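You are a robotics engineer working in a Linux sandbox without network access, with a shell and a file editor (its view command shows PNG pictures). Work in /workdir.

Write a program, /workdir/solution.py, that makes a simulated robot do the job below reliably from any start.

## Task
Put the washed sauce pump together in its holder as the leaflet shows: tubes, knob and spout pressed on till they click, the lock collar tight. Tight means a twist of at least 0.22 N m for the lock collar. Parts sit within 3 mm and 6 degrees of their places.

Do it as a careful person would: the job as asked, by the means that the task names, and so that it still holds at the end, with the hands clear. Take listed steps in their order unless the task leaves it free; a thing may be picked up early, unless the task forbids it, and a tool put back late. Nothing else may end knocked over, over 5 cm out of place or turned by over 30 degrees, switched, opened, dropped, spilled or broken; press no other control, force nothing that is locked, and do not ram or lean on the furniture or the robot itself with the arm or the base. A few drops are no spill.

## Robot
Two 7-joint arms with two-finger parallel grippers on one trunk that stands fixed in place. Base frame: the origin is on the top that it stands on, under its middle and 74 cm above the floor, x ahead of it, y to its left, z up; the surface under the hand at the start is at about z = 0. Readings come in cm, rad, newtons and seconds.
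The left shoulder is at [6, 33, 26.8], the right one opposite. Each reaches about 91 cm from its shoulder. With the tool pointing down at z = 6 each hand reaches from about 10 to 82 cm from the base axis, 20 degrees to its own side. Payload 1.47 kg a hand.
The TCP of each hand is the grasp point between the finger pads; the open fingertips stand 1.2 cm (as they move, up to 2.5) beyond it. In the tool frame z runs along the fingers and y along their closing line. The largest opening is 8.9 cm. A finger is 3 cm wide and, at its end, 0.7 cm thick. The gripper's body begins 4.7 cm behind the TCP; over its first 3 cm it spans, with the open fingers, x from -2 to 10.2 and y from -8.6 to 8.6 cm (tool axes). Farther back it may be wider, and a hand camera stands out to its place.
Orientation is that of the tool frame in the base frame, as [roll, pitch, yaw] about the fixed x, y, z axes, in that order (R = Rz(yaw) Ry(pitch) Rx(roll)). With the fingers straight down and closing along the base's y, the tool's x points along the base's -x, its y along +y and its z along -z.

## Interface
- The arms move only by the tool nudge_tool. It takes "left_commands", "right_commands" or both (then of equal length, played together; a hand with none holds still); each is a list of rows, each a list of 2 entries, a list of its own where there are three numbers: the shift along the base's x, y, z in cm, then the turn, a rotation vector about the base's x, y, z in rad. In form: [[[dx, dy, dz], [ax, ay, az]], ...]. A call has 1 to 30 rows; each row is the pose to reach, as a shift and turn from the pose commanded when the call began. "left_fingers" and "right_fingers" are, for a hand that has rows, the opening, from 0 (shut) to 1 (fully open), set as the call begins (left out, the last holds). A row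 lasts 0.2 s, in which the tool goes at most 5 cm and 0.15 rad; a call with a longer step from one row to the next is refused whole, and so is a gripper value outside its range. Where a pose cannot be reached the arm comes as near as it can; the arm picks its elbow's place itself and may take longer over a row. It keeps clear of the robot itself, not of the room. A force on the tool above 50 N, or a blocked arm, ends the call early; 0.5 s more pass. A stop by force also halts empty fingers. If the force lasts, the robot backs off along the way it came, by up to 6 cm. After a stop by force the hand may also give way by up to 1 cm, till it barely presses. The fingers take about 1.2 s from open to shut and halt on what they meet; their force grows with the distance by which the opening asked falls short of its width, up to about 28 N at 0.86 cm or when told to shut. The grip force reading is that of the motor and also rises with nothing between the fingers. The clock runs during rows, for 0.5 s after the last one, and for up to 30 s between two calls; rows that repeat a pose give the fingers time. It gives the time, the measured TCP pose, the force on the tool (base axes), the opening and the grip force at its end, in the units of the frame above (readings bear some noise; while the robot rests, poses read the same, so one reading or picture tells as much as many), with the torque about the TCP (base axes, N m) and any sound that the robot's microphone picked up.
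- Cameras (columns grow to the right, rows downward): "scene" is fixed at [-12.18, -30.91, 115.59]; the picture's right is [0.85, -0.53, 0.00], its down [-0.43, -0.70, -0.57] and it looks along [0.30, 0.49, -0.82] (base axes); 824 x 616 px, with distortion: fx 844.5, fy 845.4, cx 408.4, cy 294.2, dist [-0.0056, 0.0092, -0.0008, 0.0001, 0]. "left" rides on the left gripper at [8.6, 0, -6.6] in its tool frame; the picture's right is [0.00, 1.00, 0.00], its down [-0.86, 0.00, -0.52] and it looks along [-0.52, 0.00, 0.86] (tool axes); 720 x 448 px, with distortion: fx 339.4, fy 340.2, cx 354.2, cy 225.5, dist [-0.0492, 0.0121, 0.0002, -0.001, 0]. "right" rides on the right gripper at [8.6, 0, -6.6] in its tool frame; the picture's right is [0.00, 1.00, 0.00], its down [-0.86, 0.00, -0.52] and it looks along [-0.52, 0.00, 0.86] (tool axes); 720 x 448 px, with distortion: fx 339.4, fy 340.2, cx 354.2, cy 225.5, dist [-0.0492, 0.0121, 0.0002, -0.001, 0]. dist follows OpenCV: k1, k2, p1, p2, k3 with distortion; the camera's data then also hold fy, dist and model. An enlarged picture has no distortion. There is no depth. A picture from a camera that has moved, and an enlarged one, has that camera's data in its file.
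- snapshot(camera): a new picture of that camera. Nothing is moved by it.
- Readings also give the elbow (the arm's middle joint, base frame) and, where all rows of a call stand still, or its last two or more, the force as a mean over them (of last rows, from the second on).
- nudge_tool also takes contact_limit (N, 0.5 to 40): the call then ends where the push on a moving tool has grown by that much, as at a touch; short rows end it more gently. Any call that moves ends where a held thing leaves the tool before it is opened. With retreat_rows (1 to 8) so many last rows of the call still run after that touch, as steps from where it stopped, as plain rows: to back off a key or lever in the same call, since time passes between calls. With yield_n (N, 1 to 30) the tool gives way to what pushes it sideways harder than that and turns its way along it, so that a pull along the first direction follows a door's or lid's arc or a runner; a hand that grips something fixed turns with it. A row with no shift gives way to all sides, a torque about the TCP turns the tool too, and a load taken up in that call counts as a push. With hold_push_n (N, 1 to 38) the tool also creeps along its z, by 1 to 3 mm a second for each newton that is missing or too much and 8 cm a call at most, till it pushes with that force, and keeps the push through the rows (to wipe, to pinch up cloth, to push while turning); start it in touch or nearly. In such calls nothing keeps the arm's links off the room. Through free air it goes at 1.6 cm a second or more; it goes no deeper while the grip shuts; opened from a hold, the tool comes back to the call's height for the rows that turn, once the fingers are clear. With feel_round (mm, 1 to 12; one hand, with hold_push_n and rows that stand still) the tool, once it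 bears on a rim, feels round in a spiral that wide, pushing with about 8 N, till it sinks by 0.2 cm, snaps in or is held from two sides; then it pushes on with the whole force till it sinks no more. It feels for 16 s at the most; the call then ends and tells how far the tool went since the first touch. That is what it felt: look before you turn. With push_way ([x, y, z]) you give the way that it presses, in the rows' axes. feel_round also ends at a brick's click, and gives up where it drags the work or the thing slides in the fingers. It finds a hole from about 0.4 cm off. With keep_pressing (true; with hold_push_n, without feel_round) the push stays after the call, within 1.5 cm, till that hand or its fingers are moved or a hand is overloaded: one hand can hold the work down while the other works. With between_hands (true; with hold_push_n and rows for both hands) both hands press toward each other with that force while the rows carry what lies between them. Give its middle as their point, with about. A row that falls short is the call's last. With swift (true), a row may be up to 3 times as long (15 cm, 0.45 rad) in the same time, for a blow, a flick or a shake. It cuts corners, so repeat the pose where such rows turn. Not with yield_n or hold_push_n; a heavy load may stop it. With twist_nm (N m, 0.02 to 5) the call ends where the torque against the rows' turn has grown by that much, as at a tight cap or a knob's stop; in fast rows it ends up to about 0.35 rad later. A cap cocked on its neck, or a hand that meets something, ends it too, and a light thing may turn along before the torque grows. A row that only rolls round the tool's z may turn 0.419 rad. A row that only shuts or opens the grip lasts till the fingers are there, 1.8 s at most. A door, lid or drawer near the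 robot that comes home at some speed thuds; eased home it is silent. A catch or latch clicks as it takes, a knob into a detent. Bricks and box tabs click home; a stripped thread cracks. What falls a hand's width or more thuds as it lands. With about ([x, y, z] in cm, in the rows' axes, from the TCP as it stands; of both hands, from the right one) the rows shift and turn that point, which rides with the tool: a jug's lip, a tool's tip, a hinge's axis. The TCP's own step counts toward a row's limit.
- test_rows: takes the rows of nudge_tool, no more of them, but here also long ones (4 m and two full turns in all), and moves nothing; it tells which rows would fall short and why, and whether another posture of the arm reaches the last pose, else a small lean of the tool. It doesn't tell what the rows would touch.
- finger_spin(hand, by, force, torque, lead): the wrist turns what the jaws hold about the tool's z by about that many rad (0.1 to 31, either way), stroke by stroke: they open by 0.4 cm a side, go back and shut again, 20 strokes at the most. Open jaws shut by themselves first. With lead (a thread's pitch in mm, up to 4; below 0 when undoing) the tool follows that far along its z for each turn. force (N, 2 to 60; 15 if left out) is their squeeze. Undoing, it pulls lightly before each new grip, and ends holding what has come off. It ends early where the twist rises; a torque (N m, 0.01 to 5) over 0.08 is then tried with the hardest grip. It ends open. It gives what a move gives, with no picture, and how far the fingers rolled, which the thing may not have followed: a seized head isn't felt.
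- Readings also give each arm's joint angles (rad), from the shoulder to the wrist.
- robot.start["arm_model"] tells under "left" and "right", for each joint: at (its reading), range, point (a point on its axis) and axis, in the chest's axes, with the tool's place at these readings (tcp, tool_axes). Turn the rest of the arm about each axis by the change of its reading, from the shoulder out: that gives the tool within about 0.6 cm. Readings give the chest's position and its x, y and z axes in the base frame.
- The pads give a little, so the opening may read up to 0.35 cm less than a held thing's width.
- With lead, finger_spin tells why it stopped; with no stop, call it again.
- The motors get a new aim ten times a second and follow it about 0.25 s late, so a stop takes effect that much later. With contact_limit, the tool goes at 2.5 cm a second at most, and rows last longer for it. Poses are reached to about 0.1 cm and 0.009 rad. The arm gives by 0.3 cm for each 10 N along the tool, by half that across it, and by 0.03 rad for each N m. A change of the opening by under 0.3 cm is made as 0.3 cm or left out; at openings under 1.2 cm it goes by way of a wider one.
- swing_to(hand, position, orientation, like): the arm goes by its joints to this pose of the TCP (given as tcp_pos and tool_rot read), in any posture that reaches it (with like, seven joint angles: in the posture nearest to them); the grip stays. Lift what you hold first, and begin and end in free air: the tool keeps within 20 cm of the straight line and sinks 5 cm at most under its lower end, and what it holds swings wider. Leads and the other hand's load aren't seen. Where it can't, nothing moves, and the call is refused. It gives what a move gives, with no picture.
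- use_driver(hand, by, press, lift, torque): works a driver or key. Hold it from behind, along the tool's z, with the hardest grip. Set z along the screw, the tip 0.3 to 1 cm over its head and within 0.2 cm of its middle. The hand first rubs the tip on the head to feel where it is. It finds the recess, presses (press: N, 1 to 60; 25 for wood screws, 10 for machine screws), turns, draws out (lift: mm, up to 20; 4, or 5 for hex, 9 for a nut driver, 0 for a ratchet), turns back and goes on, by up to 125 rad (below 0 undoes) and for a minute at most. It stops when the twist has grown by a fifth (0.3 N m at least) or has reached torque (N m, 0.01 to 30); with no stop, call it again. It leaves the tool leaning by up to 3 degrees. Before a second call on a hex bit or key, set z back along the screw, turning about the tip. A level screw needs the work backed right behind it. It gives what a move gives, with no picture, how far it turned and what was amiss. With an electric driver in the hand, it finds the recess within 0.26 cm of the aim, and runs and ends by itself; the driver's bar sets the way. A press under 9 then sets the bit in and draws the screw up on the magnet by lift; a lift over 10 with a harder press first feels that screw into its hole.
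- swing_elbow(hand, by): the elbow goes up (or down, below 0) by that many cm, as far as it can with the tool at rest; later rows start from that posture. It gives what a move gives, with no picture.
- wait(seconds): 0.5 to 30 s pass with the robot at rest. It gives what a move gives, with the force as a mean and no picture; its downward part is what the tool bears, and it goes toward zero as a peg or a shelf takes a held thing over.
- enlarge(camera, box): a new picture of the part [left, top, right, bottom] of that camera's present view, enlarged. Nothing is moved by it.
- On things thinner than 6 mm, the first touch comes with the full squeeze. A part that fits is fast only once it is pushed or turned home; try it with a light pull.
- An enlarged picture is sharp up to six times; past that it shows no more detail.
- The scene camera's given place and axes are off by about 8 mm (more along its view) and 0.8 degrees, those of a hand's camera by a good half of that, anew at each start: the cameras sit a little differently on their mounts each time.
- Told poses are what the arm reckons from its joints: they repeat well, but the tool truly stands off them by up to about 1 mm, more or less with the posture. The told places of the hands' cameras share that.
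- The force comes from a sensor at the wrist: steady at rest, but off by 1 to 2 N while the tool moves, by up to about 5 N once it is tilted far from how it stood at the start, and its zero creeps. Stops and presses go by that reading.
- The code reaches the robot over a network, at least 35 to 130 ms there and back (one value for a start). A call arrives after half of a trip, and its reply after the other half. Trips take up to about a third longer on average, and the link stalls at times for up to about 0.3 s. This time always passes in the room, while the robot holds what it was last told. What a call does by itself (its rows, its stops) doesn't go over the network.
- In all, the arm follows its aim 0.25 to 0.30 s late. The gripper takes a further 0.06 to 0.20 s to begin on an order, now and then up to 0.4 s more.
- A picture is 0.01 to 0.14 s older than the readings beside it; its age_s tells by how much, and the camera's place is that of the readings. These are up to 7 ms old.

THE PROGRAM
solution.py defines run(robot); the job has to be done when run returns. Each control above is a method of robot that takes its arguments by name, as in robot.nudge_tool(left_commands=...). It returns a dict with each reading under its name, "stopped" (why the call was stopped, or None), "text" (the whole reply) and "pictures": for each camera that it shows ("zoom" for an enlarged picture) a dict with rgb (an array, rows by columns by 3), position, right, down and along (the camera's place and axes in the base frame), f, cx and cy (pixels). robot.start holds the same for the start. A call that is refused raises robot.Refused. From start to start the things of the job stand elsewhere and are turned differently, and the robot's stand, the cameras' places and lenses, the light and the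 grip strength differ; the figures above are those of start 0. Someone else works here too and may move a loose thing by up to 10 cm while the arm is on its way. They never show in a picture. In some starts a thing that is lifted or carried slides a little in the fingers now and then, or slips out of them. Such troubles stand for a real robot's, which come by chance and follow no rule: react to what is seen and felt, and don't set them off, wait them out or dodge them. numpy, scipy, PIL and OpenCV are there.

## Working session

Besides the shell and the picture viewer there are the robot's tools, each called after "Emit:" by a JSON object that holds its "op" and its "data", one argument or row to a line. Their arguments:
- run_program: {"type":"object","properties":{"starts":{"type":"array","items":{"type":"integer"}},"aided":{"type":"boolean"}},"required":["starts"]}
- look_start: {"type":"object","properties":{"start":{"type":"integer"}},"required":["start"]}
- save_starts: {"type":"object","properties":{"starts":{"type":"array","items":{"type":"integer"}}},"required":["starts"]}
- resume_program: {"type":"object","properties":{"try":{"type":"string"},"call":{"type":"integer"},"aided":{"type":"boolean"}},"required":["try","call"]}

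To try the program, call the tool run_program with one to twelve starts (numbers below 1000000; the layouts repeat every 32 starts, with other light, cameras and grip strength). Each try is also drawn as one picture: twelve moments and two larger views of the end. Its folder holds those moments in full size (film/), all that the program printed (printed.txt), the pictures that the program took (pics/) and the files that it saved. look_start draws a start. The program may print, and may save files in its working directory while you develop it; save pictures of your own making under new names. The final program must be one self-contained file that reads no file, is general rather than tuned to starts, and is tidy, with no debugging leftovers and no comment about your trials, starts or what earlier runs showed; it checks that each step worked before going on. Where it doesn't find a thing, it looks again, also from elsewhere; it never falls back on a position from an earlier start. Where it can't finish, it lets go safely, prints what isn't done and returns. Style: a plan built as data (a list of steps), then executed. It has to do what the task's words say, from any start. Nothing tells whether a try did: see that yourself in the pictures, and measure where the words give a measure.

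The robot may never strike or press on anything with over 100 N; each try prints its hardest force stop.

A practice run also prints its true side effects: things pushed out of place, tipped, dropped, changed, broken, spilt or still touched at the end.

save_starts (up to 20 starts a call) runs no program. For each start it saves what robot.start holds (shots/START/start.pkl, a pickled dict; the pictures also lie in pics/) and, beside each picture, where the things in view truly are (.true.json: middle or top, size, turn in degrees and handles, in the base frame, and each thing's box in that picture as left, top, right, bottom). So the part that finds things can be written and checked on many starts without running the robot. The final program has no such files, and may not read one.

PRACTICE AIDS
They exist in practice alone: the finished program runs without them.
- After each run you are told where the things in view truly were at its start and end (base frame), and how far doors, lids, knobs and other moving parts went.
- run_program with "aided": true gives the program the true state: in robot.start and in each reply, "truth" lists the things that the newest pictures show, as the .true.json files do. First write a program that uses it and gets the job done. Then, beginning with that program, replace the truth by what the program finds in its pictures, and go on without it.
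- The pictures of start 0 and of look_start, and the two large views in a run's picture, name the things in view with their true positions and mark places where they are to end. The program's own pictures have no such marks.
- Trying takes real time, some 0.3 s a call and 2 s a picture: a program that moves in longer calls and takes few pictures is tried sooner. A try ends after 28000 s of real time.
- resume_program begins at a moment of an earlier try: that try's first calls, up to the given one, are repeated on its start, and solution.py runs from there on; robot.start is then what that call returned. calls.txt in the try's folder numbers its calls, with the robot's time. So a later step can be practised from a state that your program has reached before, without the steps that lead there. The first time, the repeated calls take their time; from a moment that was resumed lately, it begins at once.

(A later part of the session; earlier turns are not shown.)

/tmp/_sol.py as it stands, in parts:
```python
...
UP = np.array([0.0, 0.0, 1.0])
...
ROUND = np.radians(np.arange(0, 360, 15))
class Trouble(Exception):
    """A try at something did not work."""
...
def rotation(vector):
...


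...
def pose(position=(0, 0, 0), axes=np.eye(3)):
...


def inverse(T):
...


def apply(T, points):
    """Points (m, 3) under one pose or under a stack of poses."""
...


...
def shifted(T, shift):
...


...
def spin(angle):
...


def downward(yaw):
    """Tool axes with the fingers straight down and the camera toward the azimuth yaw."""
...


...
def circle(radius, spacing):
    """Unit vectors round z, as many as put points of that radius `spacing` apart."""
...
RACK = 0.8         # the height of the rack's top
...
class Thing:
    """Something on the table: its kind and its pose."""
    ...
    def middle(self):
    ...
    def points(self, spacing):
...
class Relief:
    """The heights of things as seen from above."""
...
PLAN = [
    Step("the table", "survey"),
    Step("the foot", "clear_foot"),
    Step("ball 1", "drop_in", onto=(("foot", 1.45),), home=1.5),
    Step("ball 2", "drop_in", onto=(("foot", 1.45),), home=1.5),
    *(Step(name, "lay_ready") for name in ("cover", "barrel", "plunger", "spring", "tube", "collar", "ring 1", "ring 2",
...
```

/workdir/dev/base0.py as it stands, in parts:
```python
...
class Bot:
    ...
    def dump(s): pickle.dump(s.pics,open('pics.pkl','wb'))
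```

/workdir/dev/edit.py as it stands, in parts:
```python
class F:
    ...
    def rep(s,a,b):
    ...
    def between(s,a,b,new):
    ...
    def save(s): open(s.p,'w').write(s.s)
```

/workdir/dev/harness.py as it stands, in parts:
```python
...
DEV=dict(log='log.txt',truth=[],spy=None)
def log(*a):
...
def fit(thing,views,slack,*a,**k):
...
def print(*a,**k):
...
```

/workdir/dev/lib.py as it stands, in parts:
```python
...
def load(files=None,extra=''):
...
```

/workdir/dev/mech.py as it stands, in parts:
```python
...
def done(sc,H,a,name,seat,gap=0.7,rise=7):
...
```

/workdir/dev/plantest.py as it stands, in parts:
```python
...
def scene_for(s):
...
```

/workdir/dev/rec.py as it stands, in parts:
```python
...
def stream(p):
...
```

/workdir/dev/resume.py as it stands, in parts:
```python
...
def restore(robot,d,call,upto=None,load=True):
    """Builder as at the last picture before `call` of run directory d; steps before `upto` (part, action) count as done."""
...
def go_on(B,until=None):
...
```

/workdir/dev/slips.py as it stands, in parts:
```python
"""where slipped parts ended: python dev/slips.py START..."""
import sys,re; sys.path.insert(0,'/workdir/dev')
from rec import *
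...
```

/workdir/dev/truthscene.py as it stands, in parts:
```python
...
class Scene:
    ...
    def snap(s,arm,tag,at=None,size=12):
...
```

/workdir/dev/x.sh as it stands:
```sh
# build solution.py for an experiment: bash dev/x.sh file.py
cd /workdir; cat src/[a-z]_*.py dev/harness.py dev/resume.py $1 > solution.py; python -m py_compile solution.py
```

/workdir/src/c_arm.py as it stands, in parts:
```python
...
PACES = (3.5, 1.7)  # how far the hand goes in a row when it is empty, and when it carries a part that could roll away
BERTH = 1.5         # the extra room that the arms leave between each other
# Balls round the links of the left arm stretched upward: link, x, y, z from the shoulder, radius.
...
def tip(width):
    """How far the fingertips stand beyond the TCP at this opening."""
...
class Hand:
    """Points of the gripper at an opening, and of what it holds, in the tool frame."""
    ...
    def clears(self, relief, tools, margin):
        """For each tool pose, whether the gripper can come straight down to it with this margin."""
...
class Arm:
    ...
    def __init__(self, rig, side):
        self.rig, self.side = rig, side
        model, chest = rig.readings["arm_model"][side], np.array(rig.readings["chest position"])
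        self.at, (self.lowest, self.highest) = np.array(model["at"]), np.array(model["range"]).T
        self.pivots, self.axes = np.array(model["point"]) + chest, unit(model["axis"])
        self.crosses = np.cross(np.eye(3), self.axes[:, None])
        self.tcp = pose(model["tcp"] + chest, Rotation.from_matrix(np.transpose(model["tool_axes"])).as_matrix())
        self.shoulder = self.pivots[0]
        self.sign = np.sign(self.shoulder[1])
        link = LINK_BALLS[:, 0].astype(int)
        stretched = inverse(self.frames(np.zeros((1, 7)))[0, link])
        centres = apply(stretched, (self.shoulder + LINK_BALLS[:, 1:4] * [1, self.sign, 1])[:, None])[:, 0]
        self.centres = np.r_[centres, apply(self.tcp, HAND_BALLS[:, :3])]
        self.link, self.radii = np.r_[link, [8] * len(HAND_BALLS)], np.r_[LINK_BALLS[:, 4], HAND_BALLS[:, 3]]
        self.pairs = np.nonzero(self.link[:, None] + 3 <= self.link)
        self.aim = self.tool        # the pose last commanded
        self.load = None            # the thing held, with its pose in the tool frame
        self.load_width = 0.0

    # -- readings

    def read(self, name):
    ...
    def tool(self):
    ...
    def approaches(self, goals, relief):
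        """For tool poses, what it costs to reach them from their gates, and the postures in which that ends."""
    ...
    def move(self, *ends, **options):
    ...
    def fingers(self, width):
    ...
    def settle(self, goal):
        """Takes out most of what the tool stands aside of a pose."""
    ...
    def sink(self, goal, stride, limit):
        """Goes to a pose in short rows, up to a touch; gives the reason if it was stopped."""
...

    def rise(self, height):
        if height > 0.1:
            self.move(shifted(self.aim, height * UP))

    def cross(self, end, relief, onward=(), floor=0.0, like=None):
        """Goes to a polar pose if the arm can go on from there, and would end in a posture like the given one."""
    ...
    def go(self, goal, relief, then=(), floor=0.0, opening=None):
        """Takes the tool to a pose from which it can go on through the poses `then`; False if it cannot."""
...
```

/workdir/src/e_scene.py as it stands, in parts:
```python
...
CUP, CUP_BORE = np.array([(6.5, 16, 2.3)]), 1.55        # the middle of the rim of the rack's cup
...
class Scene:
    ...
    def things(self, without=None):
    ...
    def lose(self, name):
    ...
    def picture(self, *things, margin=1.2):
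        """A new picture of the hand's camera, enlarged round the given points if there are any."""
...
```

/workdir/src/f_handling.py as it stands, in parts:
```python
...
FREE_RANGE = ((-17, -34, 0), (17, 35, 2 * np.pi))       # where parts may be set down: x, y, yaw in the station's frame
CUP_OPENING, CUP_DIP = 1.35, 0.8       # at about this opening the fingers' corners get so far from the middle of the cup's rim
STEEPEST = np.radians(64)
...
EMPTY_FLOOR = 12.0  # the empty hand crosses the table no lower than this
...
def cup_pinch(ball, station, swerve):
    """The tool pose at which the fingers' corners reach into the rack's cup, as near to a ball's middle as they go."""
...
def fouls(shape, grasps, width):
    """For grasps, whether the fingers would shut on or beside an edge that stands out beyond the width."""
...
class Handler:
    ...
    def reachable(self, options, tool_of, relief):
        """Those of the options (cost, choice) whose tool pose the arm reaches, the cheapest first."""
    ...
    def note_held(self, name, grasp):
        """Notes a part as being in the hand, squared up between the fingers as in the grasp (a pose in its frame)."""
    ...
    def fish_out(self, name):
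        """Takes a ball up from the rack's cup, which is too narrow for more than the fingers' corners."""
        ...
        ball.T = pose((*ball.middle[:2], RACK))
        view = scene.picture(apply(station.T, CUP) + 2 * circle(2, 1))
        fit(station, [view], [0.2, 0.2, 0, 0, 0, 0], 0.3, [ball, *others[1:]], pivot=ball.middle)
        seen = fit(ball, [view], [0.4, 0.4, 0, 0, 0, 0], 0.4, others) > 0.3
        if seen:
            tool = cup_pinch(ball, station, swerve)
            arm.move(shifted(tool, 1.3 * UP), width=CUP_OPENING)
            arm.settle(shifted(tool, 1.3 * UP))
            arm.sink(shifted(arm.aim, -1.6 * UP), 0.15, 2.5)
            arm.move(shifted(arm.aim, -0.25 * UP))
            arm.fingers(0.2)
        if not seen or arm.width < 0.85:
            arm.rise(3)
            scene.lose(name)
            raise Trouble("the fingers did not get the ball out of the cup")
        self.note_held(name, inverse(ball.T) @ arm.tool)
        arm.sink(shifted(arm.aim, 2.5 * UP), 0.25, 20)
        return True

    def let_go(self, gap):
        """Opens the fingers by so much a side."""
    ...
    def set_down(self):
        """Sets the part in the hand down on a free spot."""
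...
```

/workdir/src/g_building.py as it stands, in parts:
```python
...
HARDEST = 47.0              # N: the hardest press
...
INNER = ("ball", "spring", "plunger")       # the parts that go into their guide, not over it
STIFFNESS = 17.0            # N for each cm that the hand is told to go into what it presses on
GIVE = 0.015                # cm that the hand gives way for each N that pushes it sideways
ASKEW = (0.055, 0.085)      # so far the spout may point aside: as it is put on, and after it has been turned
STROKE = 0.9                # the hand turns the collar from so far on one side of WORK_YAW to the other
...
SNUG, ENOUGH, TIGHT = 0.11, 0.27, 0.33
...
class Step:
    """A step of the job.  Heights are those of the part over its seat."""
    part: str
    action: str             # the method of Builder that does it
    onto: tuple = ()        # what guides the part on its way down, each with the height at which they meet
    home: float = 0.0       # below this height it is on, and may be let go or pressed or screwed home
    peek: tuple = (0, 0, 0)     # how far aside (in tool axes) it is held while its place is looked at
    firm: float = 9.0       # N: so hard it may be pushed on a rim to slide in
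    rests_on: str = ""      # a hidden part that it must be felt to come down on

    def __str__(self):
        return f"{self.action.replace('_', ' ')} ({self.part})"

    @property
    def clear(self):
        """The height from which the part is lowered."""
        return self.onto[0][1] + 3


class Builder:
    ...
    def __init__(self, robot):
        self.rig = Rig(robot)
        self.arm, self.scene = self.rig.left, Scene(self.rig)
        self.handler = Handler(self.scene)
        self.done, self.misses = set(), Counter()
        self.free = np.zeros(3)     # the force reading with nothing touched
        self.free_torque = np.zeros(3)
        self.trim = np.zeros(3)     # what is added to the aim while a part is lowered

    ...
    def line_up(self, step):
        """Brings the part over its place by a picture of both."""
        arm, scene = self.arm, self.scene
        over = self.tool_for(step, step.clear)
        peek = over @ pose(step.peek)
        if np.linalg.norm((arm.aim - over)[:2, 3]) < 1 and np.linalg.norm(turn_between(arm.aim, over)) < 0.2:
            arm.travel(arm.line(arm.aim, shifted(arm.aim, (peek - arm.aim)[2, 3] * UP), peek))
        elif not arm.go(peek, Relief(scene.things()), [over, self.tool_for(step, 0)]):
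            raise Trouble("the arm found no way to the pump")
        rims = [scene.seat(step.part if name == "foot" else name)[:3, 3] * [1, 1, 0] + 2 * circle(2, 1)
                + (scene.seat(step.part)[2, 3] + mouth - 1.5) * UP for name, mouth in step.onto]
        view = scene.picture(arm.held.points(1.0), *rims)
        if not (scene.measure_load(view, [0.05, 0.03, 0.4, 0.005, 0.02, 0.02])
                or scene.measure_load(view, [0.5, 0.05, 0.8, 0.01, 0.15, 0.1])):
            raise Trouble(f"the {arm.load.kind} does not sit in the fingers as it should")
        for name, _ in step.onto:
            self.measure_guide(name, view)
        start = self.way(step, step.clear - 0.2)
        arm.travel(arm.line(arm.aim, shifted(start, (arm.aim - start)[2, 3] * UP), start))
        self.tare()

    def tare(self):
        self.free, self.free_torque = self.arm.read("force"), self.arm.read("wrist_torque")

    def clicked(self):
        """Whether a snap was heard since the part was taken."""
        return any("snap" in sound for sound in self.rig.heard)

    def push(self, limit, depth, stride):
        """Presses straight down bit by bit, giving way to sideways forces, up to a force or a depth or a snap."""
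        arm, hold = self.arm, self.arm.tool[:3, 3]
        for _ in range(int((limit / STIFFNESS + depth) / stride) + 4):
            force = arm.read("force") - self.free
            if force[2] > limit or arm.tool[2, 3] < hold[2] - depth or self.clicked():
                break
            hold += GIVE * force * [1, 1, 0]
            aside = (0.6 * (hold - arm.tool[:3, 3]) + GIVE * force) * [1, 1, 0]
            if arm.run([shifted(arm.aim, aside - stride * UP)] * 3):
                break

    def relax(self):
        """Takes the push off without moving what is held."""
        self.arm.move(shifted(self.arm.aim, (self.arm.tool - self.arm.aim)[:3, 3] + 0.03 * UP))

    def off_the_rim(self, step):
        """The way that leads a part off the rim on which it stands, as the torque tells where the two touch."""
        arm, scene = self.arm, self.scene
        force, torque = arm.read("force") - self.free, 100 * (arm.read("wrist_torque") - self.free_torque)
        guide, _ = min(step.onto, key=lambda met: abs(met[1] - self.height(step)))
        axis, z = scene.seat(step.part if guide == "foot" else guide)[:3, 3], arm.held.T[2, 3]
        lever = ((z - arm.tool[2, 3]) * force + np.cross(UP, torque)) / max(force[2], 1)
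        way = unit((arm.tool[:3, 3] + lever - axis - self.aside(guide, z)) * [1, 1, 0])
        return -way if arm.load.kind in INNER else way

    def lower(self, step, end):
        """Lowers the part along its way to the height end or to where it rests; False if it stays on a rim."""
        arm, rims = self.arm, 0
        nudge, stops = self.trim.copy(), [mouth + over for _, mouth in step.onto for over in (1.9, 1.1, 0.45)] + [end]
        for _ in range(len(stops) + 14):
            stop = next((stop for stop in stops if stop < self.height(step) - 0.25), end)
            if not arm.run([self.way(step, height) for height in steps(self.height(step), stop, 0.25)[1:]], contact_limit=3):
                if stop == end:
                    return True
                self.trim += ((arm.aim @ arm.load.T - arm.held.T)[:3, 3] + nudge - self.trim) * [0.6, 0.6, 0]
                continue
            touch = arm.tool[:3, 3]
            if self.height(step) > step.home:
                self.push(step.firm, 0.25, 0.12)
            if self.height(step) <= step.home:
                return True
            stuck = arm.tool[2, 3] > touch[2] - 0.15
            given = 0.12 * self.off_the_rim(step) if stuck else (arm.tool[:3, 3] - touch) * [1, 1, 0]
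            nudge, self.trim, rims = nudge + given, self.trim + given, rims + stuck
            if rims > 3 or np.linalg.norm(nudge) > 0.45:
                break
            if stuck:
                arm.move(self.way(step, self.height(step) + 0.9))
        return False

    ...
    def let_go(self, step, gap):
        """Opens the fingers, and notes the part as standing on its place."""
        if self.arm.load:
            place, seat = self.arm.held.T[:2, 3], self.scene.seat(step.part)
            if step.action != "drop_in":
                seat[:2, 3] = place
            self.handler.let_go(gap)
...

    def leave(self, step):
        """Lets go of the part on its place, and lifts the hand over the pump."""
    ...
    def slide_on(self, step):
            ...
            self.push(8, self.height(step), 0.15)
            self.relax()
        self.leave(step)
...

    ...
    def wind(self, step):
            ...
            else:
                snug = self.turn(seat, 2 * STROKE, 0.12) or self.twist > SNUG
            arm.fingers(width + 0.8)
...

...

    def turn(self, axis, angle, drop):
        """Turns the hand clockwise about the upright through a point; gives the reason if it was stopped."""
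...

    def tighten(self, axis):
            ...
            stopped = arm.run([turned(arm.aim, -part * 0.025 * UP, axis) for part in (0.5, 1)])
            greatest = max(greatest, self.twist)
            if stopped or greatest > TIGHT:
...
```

```bash
cd /workdir; cat > /tmp/e.py <<'EOF'
import sys,re; sys.path.insert(0,'/workdir/dev')
from edit import F
f=F('g_building.py')
f.between('''    def tare(self):''','''    def clicked''','')
f.between('''    def push(self, limit''','''    def off_the_rim''','')
f.rep('''        self.free = np.zeros(3)     # the force reading with nothing touched
        self.free_torque = np.zeros(3)
''','')
f.rep('''STIFFNESS = 17.0            # N for each cm that the hand is told to go into what it presses on
GIVE = 0.015                # cm that the hand gives way for each N that pushes it sideways
''','')
f.rep('''        force, torque = arm.read("force") - self.free, 100 * (arm.read("wrist_torque") - self.free_torque)
''','')
f.rep('''((z - arm.tool[2, 3]) * force + np.cross(UP, torque)) / max(force[2], 1)''','''((z - arm.tool[2, 3]) * arm.force + 100 * np.cross(UP, arm.torque)) / max(arm.force[2], 1)''')
f.between('''    @property
    def twist(self):''','''    def turn(self''','')
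f.rep("or self.twist > SNUG","or arm.torque[2] > SNUG")
f.rep("max(greatest, self.twist)","max(greatest, arm.torque[2])")
f.rep('''        if self.arm.load:
            self.push(HARDEST if''','''        if self.arm.load and not self.clicked():
            self.push(HARDEST if''')
f.s=f.s.replace("self.tare()","arm.tare()").replace("self.push(","self.arm.push(").replace("self.relax()","self.arm.relax()")
f.save()
f.rep("                self.arm.push(step.firm","                arm.push(step.firm")
f.rep('''        self.arm.push(HARDEST, 2.0, 0.2)
        self.arm.relax()
        self.leave(step)
        arm.fingers(5)''','''        arm.push(HARDEST, 2.0, 0.2)
        arm.relax()
        self.leave(step)
        arm.fingers(5)''')
f.rep("            self.arm.push(2.0","            arm.push(2.0")
f=F('c_arm.py')
f.rep('''BERTH = 1.5 ''','''STIFFNESS = 17.0    # N for each cm that the hand is told to go into what it presses on
GIVE = 0.015        # cm that the hand gives way for each N that pushes it sideways
BERTH = 1.5 ''')
f.rep('''        self.load_width = 0.0
''','''        self.load_width = 0.0
        self.tare()
''')
f.rep('''    @property
    def held(self):''','''    def tare(self):
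        """Takes the present force and torque as those with nothing touched."""
        self.free_force, self.free_torque = self.read("force"), self.read("wrist_torque")

    @property
    def force(self):
        return self.read("force") - self.free_force

    @property
    def torque(self):
        return self.read("wrist_torque") - self.free_torque

    @property
    def held(self):''')
f.rep('''    def rise(self, height):''','''    def push(self, limit, depth, stride):
        """Presses straight down bit by bit, giving way to sideways forces, up to a force or a depth or a snap."""
        hold = self.tool[:3, 3]
        for _ in range(int((limit / STIFFNESS + depth) / stride) + 4):
            if self.force[2] > limit or self.tool[2, 3] < hold[2] - depth:
                break
            hold += GIVE * self.force * [1, 1, 0]
            aside = (0.6 * (hold - self.tool[:3, 3]) + GIVE * self.force) * [1, 1, 0]
            if self.run([shifted(self.aim, aside - stride * UP)] * 3) or "snap" in self.rig.heard[-1]:
                break

    def relax(self):
        """Takes the push off without moving what is held."""
        self.move(shifted(self.aim, (self.tool - self.aim)[:3, 3] + 0.03 * UP))

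    def rise(self, height):''')
f=F('f_handling.py')
f.rep('''            arm.sink(shifted(arm.aim, -1.6 * UP), 0.15, 2.5)
            arm.move(shifted(arm.aim, -0.25 * UP))
''','''            arm.tare()
            arm.sink(shifted(arm.aim, -1.4 * UP), 0.15, 2)
            arm.push(7, 0.7, 0.07)
''')
f.rep("CUP_OPENING, CUP_DIP = 1.35, 0.8 ","CUP_OPENING, CUP_DIP = 1.35, 0.95")
EOF
python /tmp/e.py; cat > /tmp/x1.py <<'EOF'
def run(robot):
    B=restore(robot,'025_start188',65); arm,scene=B.arm,B.scene
    try:
        for k in range(3):
            try:
                ball=scene.parts['ball 2']
                r=B.handler.fish_out('ball 2'); log('FISH',r)
                B.scene.picture(B.arm.held.points(1.0),margin=3)
                log([t['centre'] for t in DEV['truth'] if 'ball' in t['name']])
                B.handler.set_down()
                log([t['centre'] for t in DEV['truth'] if 'ball' in t['name']]); break
            except Trouble as e:
                log('TROUBLE',e); arm.load=None; scene.parts['ball 2']=ball
    except Exception: log('CRASH',traceback.format_exc())
EOF
bash dev/x.sh /tmp/x1.py
```

```text
(no output)
```

Emit:
{"op": "resume_program", "data": {
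  "try": "025_start188",
  "call": 65,
  "aided": true
}}

```text
start 188: the program ran to its end; ended at 171 s after 61 calls; force stops 0; side effects: none; picture: runs/027_start188/film.png
truly, at the start (base frame, cm): valve ball middle [37.8, 2.8, 0.7], turned -73.0 degrees; valve ball middle [36.4, 18.2, 1.5], turned 89.0 degrees; return spring middle [22.1, 34.1, 2.3], turned -28.0 degrees; plunger middle [31.2, -10.2, 5.0], turned 176.0 degrees; pump cover middle [15.9, 6.0, 0.4], turned -43.0 degrees; portion ring middle [19.3, -12.0, 0.6], turned 18.0 degrees; portion ring middle [48.0, 10.1, 0.6], turned 159.0 degrees; pump barrel middle [17.4, 20.5, 2.1], turned 96.0 degrees; outlet tube middle [44.5, 17.5, 6.8], turned -90.0 degrees; lock collar middle [47.4, -19.1, 0.9], turned 7.0 degrees; red knob middle [33.7, -32.6, 1.5], turned -129.0 degrees; swivel spout middle [40.7, -11.1, 1.6], turned -180.0 degrees; sauce pump leaflet middle [61.4, 1.5, 13.3], turned -90.0 degrees; valve foot middle [30.0, 1.5, 2.3], turned -90.0 degrees; brass rinse nozzle middle [40.0, -41.5, 1.8], turned -90.0 degrees; grey wash jet middle [35.0, -41.5, 1.8], turned -90.0 degrees
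truly, at the end (base frame, cm): valve ball middle [37.8, 2.8, 0.7], turned -73.0 degrees; valve ball middle [36.2, 18.3, 1.5], turned 27.0 degrees; return spring middle [22.1, 34.1, 2.3], turned -28.0 degrees; plunger middle [31.2, -10.2, 5.0], turned 176.0 degrees; pump cover middle [15.9, 6.0, 0.4], turned -43.0 degrees; portion ring middle [19.3, -12.0, 0.6], turned 18.0 degrees; portion ring middle [48.0, 10.1, 0.6], turned 159.0 degrees; pump barrel middle [17.4, 20.5, 2.1], turned 96.0 degrees; outlet tube middle [44.5, 17.5, 6.8], turned -90.0 degrees; lock collar middle [47.4, -19.1, 0.9], turned 7.0 degrees; red knob middle [33.7, -32.6, 1.5], turned -129.0 degrees; swivel spout middle [40.7, -11.1, 1.6], turned -180.0 degrees; valve foot middle [30.0, 1.5, 2.3], turned -90.0 degrees; sauce pump leaflet middle [61.4, 1.5, 13.3], turned -90.0 degrees; wide wash arm middle [23.5, -70.5, 1.2], turned -90.0 degrees
```

```bash
cd /workdir; d=$(ls -d runs/* | tail -1); cut -c1-170 $d/log.txt | head -70
```

```text
3 t101 nul 5  p 36.73 17.82 9.93 r -3.138 -0.438 -1.473 F -0.2 0.2 0.1 M -0.04 -0.03 0.01 w 3.96  
5 enlarge camera=left box=[263, 226, 451, 342]
  fit station q 0.76 moved [-0.09 -0.06  0.  ] [0. 0. 0.] at [35.1  11.58  1.15] lean 0.0
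  fit ball q 0.81 moved [-0.11  0.01  0.  ] [0. 0. 0.] at [36.51 18.15  1.45] lean 0.0 err [ 0.11 -0.05 -0.05] tilt 0
6 t104 nul 2 fingers=0.15 p 36.61 17.62 5.74 r -3.138 -0.407 -1.449 F 0.4 0.1 0.1 M -0.04 0.06 -0.03 w 1.36  
7 t106 nul 10 limit=2 p 36.55 17.57 4.86 r -3.14 -0.407 -1.449 F -0.5 -0.1 0.2 M -0.03 0.04 -0.01 w 1.32 row 8: touch 
8 t108 nul 3  p 36.56 17.57 4.87 r -3.14 -0.407 -1.449 F -0.6 0.1 0.2 M -0.04 0.04 -0.01 w 1.32  
9 t109 nul 3  p 36.53 17.62 4.81 r -3.138 -0.408 -1.449 F -0.7 -2.1 1.9 M -0.07 0.01 -0.03 w 1.32  
10 t110 nul 3  p 36.54 17.56 4.71 r -3.138 -0.407 -1.449 F 0.1 0.3 0.1 M -0.06 0.02 -0.01 w 1.36  
11 t111 nul 3  p 36.54 17.56 4.62 r -3.138 -0.407 -1.449 F 0.3 0.1 0.1 M -0.03 0.04 -0.02 w 1.36  
12 t112 nul 3  p 36.47 17.54 4.62 r -3.136 -0.407 -1.449 F 1.1 0.4 0.1 M -0.02 -0.02 -0.01 w 1.32  
13 t114 nul 3  p 36.44 17.53 4.5 r -3.138 -0.408 -1.449 F 0.6 -0.2 0.6 M -0.02 0.02 -0.01 w 1.36  
14 t115 nul 3  p 36.55 17.56 4.47 r -3.138 -0.408 -1.449 F -1.0 0.0 2.5 M -0.03 0.02 -0.02 w 1.32  
15 t116 nul 3  p 36.53 17.56 4.46 r -3.136 -0.408 -1.447 F 0.7 0.5 2.9 M -0.03 0.03 -0.01 w 1.32  
16 t117 nul 3  p 36.53 17.57 4.46 r -3.136 -0.41 -1.447 F -0.3 1.2 6.2 M -0.07 0.04 -0.02 w 1.32  
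17 t118 nul 3  p 36.53 17.57 4.46 r -3.136 -0.41 -1.447 F -0.2 1.1 6.2 M -0.06 0.06 -0.03 w 1.32  
18 t120 nul 3  p 36.59 17.57 4.44 r -3.133 -0.412 -1.448 F -0.4 1.3 7.9 M -0.07 -0.06 0.0 w 1.36  
19 t121 nul 1 fingers=0.02 p 36.49 17.33 4.31 r -3.135 -0.415 -1.452 F 1.7 -5.3 2.7 M -0.17 -0.02 -0.03 w 0.0  
20 t122 nul 1  p 36.37 17.56 7.15 r -3.14 -0.409 -1.447 F 0.2 0.1 -0.1 M -0.05 0.03 -0.03 w 0.2 row 1: the held thing left the tool 
TROUBLE the fingers did not get the ball out of the cup
21 t123 nul 3  p 36.36 17.53 14.6 r -3.138 -0.409 -1.447 F 0.2 0.1 0.2 M -0.02 0.03 -0.02 w 0.2  
22 t125 nul 1 fingers=0.45 p 36.34 17.54 14.46 r -3.14 -0.409 -1.447 F 0.2 0.1 0.0 M -0.03 0.02 -0.02 w 4.0  
24 t126 nul 5  p 36.6 17.72 9.95 r -3.141 -0.422 -1.323 F 0.6 0.4 0.4 M -0.06 0.08 -0.05 w 4.0  
26 enlarge camera=left box=[263, 225, 450, 342]
  fit station q 0.74 moved [-0.08 -0.07  0.  ] [0. 0. 0.] at [35.11 11.57  1.15] lean 0.0
  fit ball q 0.80 moved [-0.09  0.14  0.  ] [0. 0. 0.] at [36.42 18.3   1.45] lean 0.0 err [ 0.12 -0.1  -0.05] tilt 38
27 t129 nul 2 fingers=0.15 p 36.53 17.58 5.81 r -3.14 -0.358 -1.368 F -0.2 -0.5 0.1 M 0.03 -0.02 0.01 w 1.4  
28 t131 nul 10 limit=2 p 36.58 17.5 4.94 r -3.138 -0.358 -1.368 F -0.4 -0.3 0.5 M -0.05 0.01 -0.01 w 1.4 row 9: touch 
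29 t132 nul 3  p 36.59 17.48 4.9 r -3.138 -0.358 -1.368 F -0.8 -0.8 2.8 M -0.03 0.04 -0.02 w 1.36  
30 t134 nul 3  p 36.59 17.48 4.9 r -3.136 -0.36 -1.37 F -0.6 -2.0 3.1 M -0.07 0.03 -0.05 w 1.36  
31 t135 nul 3  p 36.59 17.48 4.9 r -3.136 -0.36 -1.37 F -0.7 -2.1 3.1 M -0.07 0.01 -0.03 w 1.36  
32 t136 nul 3  p 36.52 17.47 4.69 r -3.138 -0.357 -1.367 F 1.3 0.5 0.7 M -0.05 0.02 -0.02 w 1.36  
33 t137 nul 3  p 36.51 17.47 4.58 r -3.138 -0.358 -1.369 F 0.5 -0.2 0.5 M -0.05 0.0 0.0 w 1.4  
34 t138 nul 3  p 36.59 17.46 4.51 r -3.14 -0.358 -1.369 F -1.5 -1.2 1.6 M -0.07 0.0 -0.01 w 1.36  
35 t139 nul 3  p 36.62 17.46 4.5 r -3.138 -0.36 -1.367 F -1.5 -0.6 3.1 M -0.03 -0.03 0.0 w 1.36  
36 t141 nul 3  p 36.58 17.46 4.5 r -3.136 -0.36 -1.367 F -1.1 -0.1 3.2 M -0.06 -0.01 -0.01 w 1.36  
37 t142 nul 3  p 36.56 17.49 4.46 r -3.136 -0.361 -1.367 F -0.9 -1.1 4.3 M -0.1 -0.02 -0.01 w 1.36  
38 t143 nul 3  p 36.56 17.49 4.46 r -3.136 -0.361 -1.367 F -1.2 0.6 6.1 M -0.07 0.04 -0.03 w 1.36  
39 t144 nul 3  p 36.59 17.51 4.43 r -3.134 -0.361 -1.366 F -0.2 1.6 7.7 M -0.07 0.02 -0.02 w 1.36  
40 t146 nul 1 fingers=0.02 p 36.59 17.21 4.39 r -3.136 -0.368 -1.368 F 0.4 -5.4 5.2 M -0.14 0.0 0.0 w 0.0  
41 t147 nul 1  p 36.44 17.48 7.15 r -3.14 -0.361 -1.363 F 0.1 0.0 0.0 M -0.02 0.02 -0.01 w 0.2 row 1: the held thing left the tool 
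TROUBLE the fingers did not get the ball out of the cup
42 t148 nul 3  p 36.43 17.48 14.48 r -3.139 -0.361 -1.363 F 0.1 0.2 -0.1 M -0.06 0.01 -0.01 w 0.2  
43 t149 nul 1 fingers=0.45 p 36.43 17.49 14.49 r -3.14 -0.361 -1.363 F 0.2 -0.1 0.0 M -0.01 0.03 -0.01 w 4.0  
45 t151 nul 5  p 36.7 17.65 10.02 r 3.138 -0.372 -1.266 F 0.2 -0.1 0.2 M 0.0 0.03 -0.01 w 4.0  
47 enlarge camera=left box=[263, 220, 449, 335]
  fit station q 0.72 moved [-0.09 -0.09  0.  ] [0. 0. 0.] at [35.09 11.55  1.15] lean 0.0
  fit ball q 0.80 moved [-0.06 -0.03  0.  ] [0. 0. 0.] at [36.36 18.27  1.45] lean 0.0 err [ 0.06 -0.13 -0.05] tilt 53
48 t153 nul 2 fingers=0.15 p 36.54 17.52 5.83 r -3.141 -0.354 -1.33 F 0.4 -0.1 0.5 M 0.02 0.05 -0.01 w 1.4  
49 t156 nul 10 limit=2 p 36.51 17.47 4.8 r -3.141 -0.356 -1.33 F -0.4 -0.8 -0.1 M 0.01 0.03 0.0 w 1.36 row 9: touch 
50 t157 nul 3  p 36.51 17.47 4.81 r -3.141 -0.354 -1.33 F -0.5 -0.2 0.2 M -0.01 0.02 0.0 w 1.4  
51 t158 nul 3  p 36.52 17.46 4.73 r -3.14 -0.356 -1.33 F -0.3 -0.7 0.4 M -0.03 0.02 -0.01 w 1.36  
52 t159 nul 3  p 36.48 17.43 4.63 r -3.138 -0.356 -1.33 F 1.8 0.3 -0.2 M -0.02 -0.05 -0.02 w 1.36  
53 t160 nul 3  p 36.48 17.41 4.55 r -3.14 -0.356 -1.33 F 1.0 -0.7 1.1 M 0.0 -0.03 0.01 w 1.36  
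54 t162 nul 3  p 36.48 17.41 4.54 r -3.14 -0.356 -1.33 F 1.3 -1.0 0.9 M -0.01 -0.01 0.01 w 1.36  
55 t163 nul 3  p 36.5 17.43 4.51 r -3.14 -0.356 -1.33 F -0.4 0.5 4.0 M -0.07 0.02 -0.02 w 1.36  
56 t164 nul 3  p 36.51 17.48 4.48 r -3.14 -0.358 -1.331 F -0.8 -0.5 5.8 M -0.08 0.02 -0.02 w 1.36  
57 t165 nul 3  p 36.55 17.49 4.46 r -3.138 -0.358 -1.33 F -1.1 0.9 6.5 M -0.04 0.0 -0.01 w 1.36  
58 t166 nul 3  p 36.53 17.49 4.46 r -3.138 -0.358 -1.33 F 0.0 1.2 6.5 M -0.06 0.01 0.0 w 1.36  
59 t168 nul 3  p 36.5 17.49 4.45 r -3.136 -0.359 -1.33 F -0.2 2.2 9.3 M -0.06 0.0 0.01 w 1.36  
60 t170 nul 1 fingers=0.02 p 36.48 17.17 4.38 r -3.14 -0.361 -1.333 F 0.6 -5.4 3.5 M -0.15 -0.03 0.0 w 0.0  
61 t171 nul 1  p 36.42 17.48 7.16 r 3.141 -0.356 -1.323 F 0.1 -0.1 0.2 M 0.0 0.01 0.0 w 0.2 row 1: the held thing left the tool 
TROUBLE the fingers did not get the ball out of the cup
```

```bash
cd /workdir; cat > /tmp/x1.py <<'EOF'
def balls(B,tag):
    B.scene.picture(B.rim[None]+2*circle(2,1))
    log('BALL',tag,[t['centre'] for t in DEV['truth'] if 'ball' in t['name'] and t['centre'][1]>10],'w',B.arm.width)
def run(robot):
    B=restore(robot,'025_start188',65); arm,scene=B.arm,B.scene
    try:
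        ball=scene.parts['ball 2']; relief=Relief(scene.things()); rim=apply(scene.station.T,CUP)[0]; B.rim=rim
        yaw=0.1; pitch=0.7
        axes=downward(yaw)@rotation([0,pitch,0])
        def at(rim,w,z): return pose(rim+z*UP-0.12*(spin(yaw)@[1,0,0])-axes@(-1.5,0,tip(w)),axes)
        log('GO',arm.go(at(rim,2,4.5),relief,[at(rim,2,-1)],12,4.0))
        station=Thing('station',scene.station.T); view=scene.picture(rim+2*circle(2,1))
        fit(station,[view],[0.2,0.2,0,0,0,0],0.3,[ball],pivot=rim); rim=apply(station.T,CUP)[0]; log('rim',rim)
        for k in range(4):
            arm.move(at(rim,2.1,0.6),width=2.1); arm.run([arm.aim]*3); arm.settle(at(rim,2.1,0.6)); arm.tare()
            arm.sink(shifted(arm.aim,-1.6*UP),0.15,2); arm.push(3,0.8,0.08)
            for w in (1.75,1.4):
                arm.fingers(w); arm.push(4,0.8,0.1); log('corner',apply(arm.tool,np.array([(-1.5,0,tip(w))]))[0]-rim)
            balls(B,'before')
            arm.fingers(0.2); balls(B,'shut')
            arm.sink(shifted(arm.aim,2.5*UP),0.25,20); balls(B,'up')
            if arm.width>0.8: break
    except Exception: log('CRASH',traceback.format_exc())
EOF
bash dev/x.sh /tmp/x1.py
```

```text
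(no output)
```

Emit:
{"op": "resume_program", "data": {
  "try": "025_start188",
  "call": 65,
  "aided": true
}}

```text
start 188: the program ran to its end; ended at 170 s after 62 calls; force stops 0; side effects: sp ball1 is still touched; picture: runs/028_start188/film.png
truly, at the start (base frame, cm): valve ball middle [37.8, 2.8, 0.7], turned -73.0 degrees; valve ball middle [36.4, 18.2, 1.5], turned 89.0 degrees; return spring middle [22.1, 34.1, 2.3], turned -28.0 degrees; plunger middle [31.2, -10.2, 5.0], turned 176.0 degrees; pump cover middle [15.9, 6.0, 0.4], turned -43.0 degrees; portion ring middle [19.3, -12.0, 0.6], turned 18.0 degrees; portion ring middle [48.0, 10.1, 0.6], turned 159.0 degrees; pump barrel middle [17.4, 20.5, 2.1], turned 96.0 degrees; outlet tube middle [44.5, 17.5, 6.8], turned -90.0 degrees; lock collar middle [47.4, -19.1, 0.9], turned 7.0 degrees; red knob middle [33.7, -32.6, 1.5], turned -129.0 degrees; swivel spout middle [40.7, -11.1, 1.6], turned -180.0 degrees; sauce pump leaflet middle [61.4, 1.5, 13.3], turned -90.0 degrees; valve foot middle [30.0, 1.5, 2.3], turned -90.0 degrees; brass rinse nozzle middle [40.0, -41.5, 1.8], turned -90.0 degrees; grey wash jet middle [35.0, -41.5, 1.8], turned -90.0 degrees
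truly, at the end (base frame, cm): valve ball middle [37.8, 2.8, 0.7], turned -73.0 degrees; valve ball middle [36.5, 17.5, 3.8], turned 91.0 degrees; return spring middle [22.1, 34.1, 2.3], turned -28.0 degrees; plunger middle [31.2, -10.2, 5.0], turned 176.0 degrees; pump cover middle [15.9, 6.0, 0.4], turned -43.0 degrees; portion ring middle [19.3, -12.0, 0.6], turned 18.0 degrees; portion ring middle [48.0, 10.1, 0.6], turned 159.0 degrees; pump barrel middle [17.4, 20.5, 2.1], turned 96.0 degrees; outlet tube middle [44.5, 17.5, 6.8], turned -90.0 degrees; lock collar middle [47.4, -19.1, 0.9], turned 7.0 degrees; red knob middle [33.7, -32.6, 1.5], turned -129.0 degrees; swivel spout middle [40.7, -11.1, 1.6], turned -180.0 degrees; valve foot middle [30.0, 1.5, 2.3], turned -90.0 degrees; sauce pump leaflet middle [61.4, 1.5, 13.3], turned -90.0 degrees; wide wash arm middle [23.5, -70.5, 1.2], turned -90.0 degrees
```

```bash
cd /workdir; d=$(ls -d runs/* | tail -1); grep -E "BALL|corner|rim|GO|CRASH|Error|fingers=0.02|touch" $d/log.txt | cut -c1-170 | head -70
```

```text
GO False
rim [36.61 17.35  2.3 ]
6 t108 nul 11 limit=2 p 36.05 17.29 5.1 r -3.14 -0.7 0.101 F -0.2 0.2 1.0 M -0.04 0.01 -0.01 w 2.04 row 7: touch 
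corner [-0.06 -0.12 -0.07]
corner [-0.12 -0.02 -0.24]
BALL before [[36.4, 18.3, 1.4]] w 1.4
15 t117 nul 1 fingers=0.02 p 36.03 17.33 4.89 r -3.138 -0.707 0.098 F -0.3 0.2 4.9 M -0.01 -0.03 -0.02 w 0.16  
BALL shut [[36.5, 18.0, 1.4]] w 0.16
BALL up [[36.4, 18.0, 1.5]] w 0.16
23 t127 nul 11 limit=2 p 36.02 17.26 5.12 r -3.138 -0.703 0.097 F -0.6 0.3 1.0 M -0.02 -0.03 0.0 w 2.08 row 7: touch 
corner [-0.08 -0.12 -0.08]
corner [-0.15  0.17 -0.38]
BALL before [[36.4, 18.0, 1.4]] w 1.44
33 t138 nul 1 fingers=0.02 p 36.03 17.36 4.86 r -3.138 -0.707 0.096 F -0.4 0.3 5.5 M 0.0 -0.02 0.01 w 0.08  
BALL shut [[36.5, 17.6, 1.4]] w 0.08
BALL up [[36.5, 17.6, 1.5]] w 0.08
41 t147 nul 11 limit=2 p 36.02 17.35 5.1 r -3.138 -0.703 0.096 F -0.4 0.0 0.4 M -0.03 -0.04 -0.01 w 2.08 row 6: touch 
corner [-0.1  -0.07 -0.11]
corner [-0.16  0.1  -1.03]
BALL before [[36.5, 17.5, 1.5]] w 1.36
57 t165 nul 1 fingers=0.02 p 35.98 17.43 4.15 r 3.14 -0.702 0.105 F -1.0 0.5 3.6 M 0.03 -0.01 0.03 w 1.28  
BALL shut [[36.5, 17.5, 1.5]] w 1.28
BALL up [[36.5, 17.5, 3.8]] w 1.28
```

```bash
cd /workdir; cat > /tmp/e.py <<'EOF'
import sys,re; sys.path.insert(0,'/workdir/dev')
from edit import F
f=F('f_handling.py')
f.between('''def cup_pinch(''','''def fouls(''','''def cup_pinches(rim):
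    """Tool poses that hold the fingers' corners just over the middle of a cup's rim."""
    axes = (downward(ROUND)[:, None] @ rotation(np.outer([0.7, 0.55, -0.55], [0, 1, 0]))).reshape(-1, 3, 3)
    corners = np.c_[-1.6 * np.sign(axes[:, 2, 0]), np.zeros(len(axes)), np.full(len(axes), tip(CUP_OPENINGS[0]))]
    return pose(rim + 0.6 * UP - (axes @ corners[..., None])[..., 0], axes)


''')
f.between("CUP_OPENING, CUP_DIP","STEEPEST = ","CUP_OPENINGS = (2.1, 1.75, 1.4)       # the fingers shut in these stages as their corners sink into the rack's cup\n")
f.between('''    def fish_out(self''','''    def let_go(''','''    def go_over_cup(self, ball):
        """Takes the fingers' corners over the cup, with the ball between them; False if that cannot be done."""
        arm, scene, relief = self.arm, self.scene, Relief(self.scene.things())
        rim = apply(scene.station.T, CUP)[0]
        tools = cup_pinches(rim)
        tools = tools[Hand(CUP_OPENINGS[0]).clears(relief, tools, 0.4)]
        costs = 12 * np.abs(np.cross(tools[:, :3, 1], ball.middle - rim)[:, 2]) - 3 * tools[:, 2, 0]
        for _, tool in itertools.islice(self.reachable(zip(costs, tools), lambda tool: shifted(tool, -1.5 * UP), relief), 10):
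            if arm.go(shifted(tool, 4 * UP), relief, [shifted(tool, -1.5 * UP)], 0.0, 4.0):
                view, station = scene.picture(rim + 2 * circle(2, 1)), Thing("station", scene.station.T)
                fit(station, [view], [0.2, 0.2, 0, 0, 0, 0], 0.3, scene.parts.values(), pivot=rim)
                fit(ball, [view], [0.5, 0.5, 0, 0, 0, 0], 0.5, [station])
                over = shifted(tool, (station.T - scene.station.T)[:3, 3])
                arm.fingers(CUP_OPENINGS[0])
                arm.move(over)
                arm.settle(over)
                return True
        return False

    def fish_out(self, name):
        """Takes a ball up from the rack's cup, which is too narrow for more than the fingers' corners.

        Each time that the fingers shut over the ball they roll it toward the cup's middle, where they can take it."""
        arm, ball = self.arm, self.scene.parts[name]
        ball.T = pose((*ball.middle[:2], RACK))
        arm.rise(EMPTY_FLOOR - arm.aim[2, 3])
        for _ in range(6):
            if not self.go_over_cup(ball):
                return False
            arm.tare()
            arm.sink(shifted(arm.aim, -1.6 * UP), 0.15, 2)
            for opening in (*CUP_OPENINGS[1:], 0.2):
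                arm.push(3.5, 0.8, 0.1)
                arm.fingers(opening)
            arm.sink(shifted(arm.aim, 2.5 * UP), 0.25, 20)
            if arm.width > 0.9:
                ball.T = pose((*apply(self.scene.station.T, CUP)[0, :2], RACK + 2.5))
                self.note_held(name, inverse(ball.T) @ arm.tool)
                return True
        self.scene.lose(name)
        raise Trouble("the fingers did not get the ball out of the cup")

''')
EOF
python /tmp/e.py; cat > /tmp/x1.py <<'EOF'
def run(robot):
    B=restore(robot,'025_start188',57); arm,scene=B.arm,B.scene
    try:
        scene.parts=pickle.load(open('/tmp/parts188.pkl','rb')); scene.parts={k:Thing(*v) for k,v in scene.parts.items()}
        st=[x for x in stream('/workdir/runs/025_start188/states.pkl')][-1]
        scene.station,scene.foot=Thing('station',st['station']),Thing('foot',st['foot']); scene.leaflets=[Thing('leaflet',T) for T in st['leaflets']]; scene.mount_error[:]=st['mount_error']
        B.done={PLAN[0]}
        go_on(B,until='cover')
    except Exception: log('CRASH',traceback.format_exc())
EOF
python - <<'EOF'
import sys; sys.path.insert(0,'/workdir/dev')
from rec import *
st=list(stream('/workdir/runs/025_start188/states.pkl'))[-1]; pickle.dump(st['parts'],open('/tmp/parts188.pkl','wb'))
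EOF
sed -i "s#scene.parts=pickle.load(open('/tmp/parts188.pkl','rb')); scene.parts={k:Thing(\*v) for k,v in scene.parts.items()}#pass#; s#B.done={PLAN\[0\]}#B.done={PLAN[0]}; scene.parts={k:Thing(*v) for k,v in st['parts'].items()}#" /tmp/x1.py
bash dev/x.sh /tmp/x1.py
cat > /tmp/t.py <<'EOF'
__n=__name__; __name__='x'; exec(open('/workdir/dev/plantest.py').read())
B=scene_for(156); sc=B.scene; rel=Relief(sc.things()); rim=apply(sc.station.T,CUP)[0]; tools=cup_pinches(rim)
c=B.arm.approaches(shifted(tools,-1.5*UP),rel)[0]; c2=B.arm.approaches(shifted(tools,4*UP),rel)[0]; ok=Hand(2.1).clears(rel,tools,0.4)
for k in range(24): print(k*15,np.round(c[3*k:3*k+3],1),np.round(c2[3*k:3*k+3],1),ok[3*k:3*k+3].astype(int))
EOF
python /tmp/t.py
```

```text
0 [inf inf 0.5] [inf inf  0.] [1 1 0]
15 [inf 0.5 0.5] [inf 0.9 0. ] [1 1 0]
30 [0.  0.  0.5] [0. 0. 0.] [1 1 0]
45 [0.  0.  0.5] [0. 0. 0.] [1 1 0]
60 [0. 0. 0.] [0. 0. 0.] [1 1 0]
75 [0. 0. 0.] [0. 0. 0.] [1 1 0]
90 [0.3 0.  0. ] [0. 0. 0.] [1 1 1]
105 [0.6 0.4 0.1] [0.4 0.1 0.4] [0 0 1]
120 [0.9 0.8 inf] [0.8 0.6 inf] [0 0 1]
135 [inf inf inf] [inf inf inf] [0 0 1]
150 [inf inf inf] [inf inf inf] [0 0 1]
165 [inf inf inf] [inf inf inf] [0 0 1]
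180 [inf 1.5 inf] [1.  0.8 inf] [0 0 1]
195 [inf 1.1 0.5] [0.5 0.3 0.9] [0 0 1]
210 [1.9 0.6 0. ] [0.1 0.  0. ] [0 0 1]
225 [0.1 0.5 0. ] [0. 0. 0.] [0 0 1]
240 [0. 0. 0.] [0. 0. 0.] [0 0 1]
255 [0. 0. 0.] [0. 0. 0.] [0 0 1]
270 [0. 0. 0.] [0. 0. 0.] [1 1 1]
285 [0.  0.1 0. ] [0.6 0.4 0. ] [1 1 0]
300 [inf inf  0.] [inf inf  0.] [1 1 0]
315 [inf inf 0.5] [inf inf  0.] [1 1 0]
330 [inf inf 0.5] [inf inf  0.] [1 1 0]
345 [inf inf 0.5] [inf inf  0.] [1 1 0]
```

Emit:
{"op": "resume_program", "data": {
  "try": "025_start188",
  "call": 57,
  "aided": true
}}

```text
start 188: the program ran to its end; ended at 246 s after 148 calls; force stops 0; side effects: none; picture: runs/029_start188/film.png
truly, at the start (base frame, cm): valve ball middle [37.8, 2.8, 0.7], turned -73.0 degrees; valve ball middle [36.4, 18.2, 1.5], turned 89.0 degrees; return spring middle [22.1, 34.1, 2.3], turned -28.0 degrees; plunger middle [31.2, -10.2, 5.0], turned 176.0 degrees; pump cover middle [15.9, 6.0, 0.4], turned -43.0 degrees; portion ring middle [19.3, -12.0, 0.6], turned 18.0 degrees; portion ring middle [48.0, 10.1, 0.6], turned 159.0 degrees; pump barrel middle [17.4, 20.5, 2.1], turned 96.0 degrees; outlet tube middle [44.5, 17.5, 6.8], turned -90.0 degrees; lock collar middle [47.4, -19.1, 0.9], turned 7.0 degrees; red knob middle [33.7, -32.6, 1.5], turned -129.0 degrees; swivel spout middle [40.7, -11.1, 1.6], turned -180.0 degrees; sauce pump leaflet middle [61.4, 1.5, 13.3], turned -90.0 degrees; valve foot middle [30.0, 1.5, 2.3], turned -90.0 degrees; brass rinse nozzle middle [40.0, -41.5, 1.8], turned -90.0 degrees; grey wash jet middle [35.0, -41.5, 1.8], turned -90.0 degrees
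truly, at the end (base frame, cm): valve ball middle [30.0, 3.5, 3.3], turned -126.0 degrees; valve ball middle [30.0, -1.6, 3.3], turned 115.0 degrees; return spring middle [22.1, 34.1, 2.3], turned -28.0 degrees; plunger middle [31.2, -10.2, 5.0], turned 176.0 degrees; pump cover middle [15.9, 6.0, 0.4], turned -43.0 degrees; portion ring middle [19.3, -12.0, 0.6], turned 18.0 degrees; portion ring middle [48.0, 10.1, 0.6], turned 159.0 degrees; pump barrel middle [17.4, 20.5, 2.1], turned 96.0 degrees; outlet tube middle [44.5, 17.5, 6.8], turned -90.0 degrees; lock collar middle [47.4, -19.1, 0.9], turned 7.0 degrees; red knob middle [33.7, -32.6, 1.5], turned -129.0 degrees; swivel spout middle [40.7, -11.1, 1.6], turned -180.0 degrees; valve foot middle [30.0, 1.5, 2.3], turned -90.0 degrees; sauce pump leaflet middle [61.4, 1.5, 13.3], turned -90.0 degrees; wide wash arm middle [23.5, -70.5, 1.2], turned -90.0 degrees; brass rinse nozzle middle [30.0, -41.5, 1.8], turned -90.0 degrees
left ['cover', 'barrel', 'plunger', 'spring', 'tube', 'collar', 'ring 1', 'ring 2', 'knob', 'spout', 'barrel', 'tube', 'spring', 'plunger', 'cover', 'collar', 'ring 1', 'ring 2', 'knob', 'spout', 'spout']
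```

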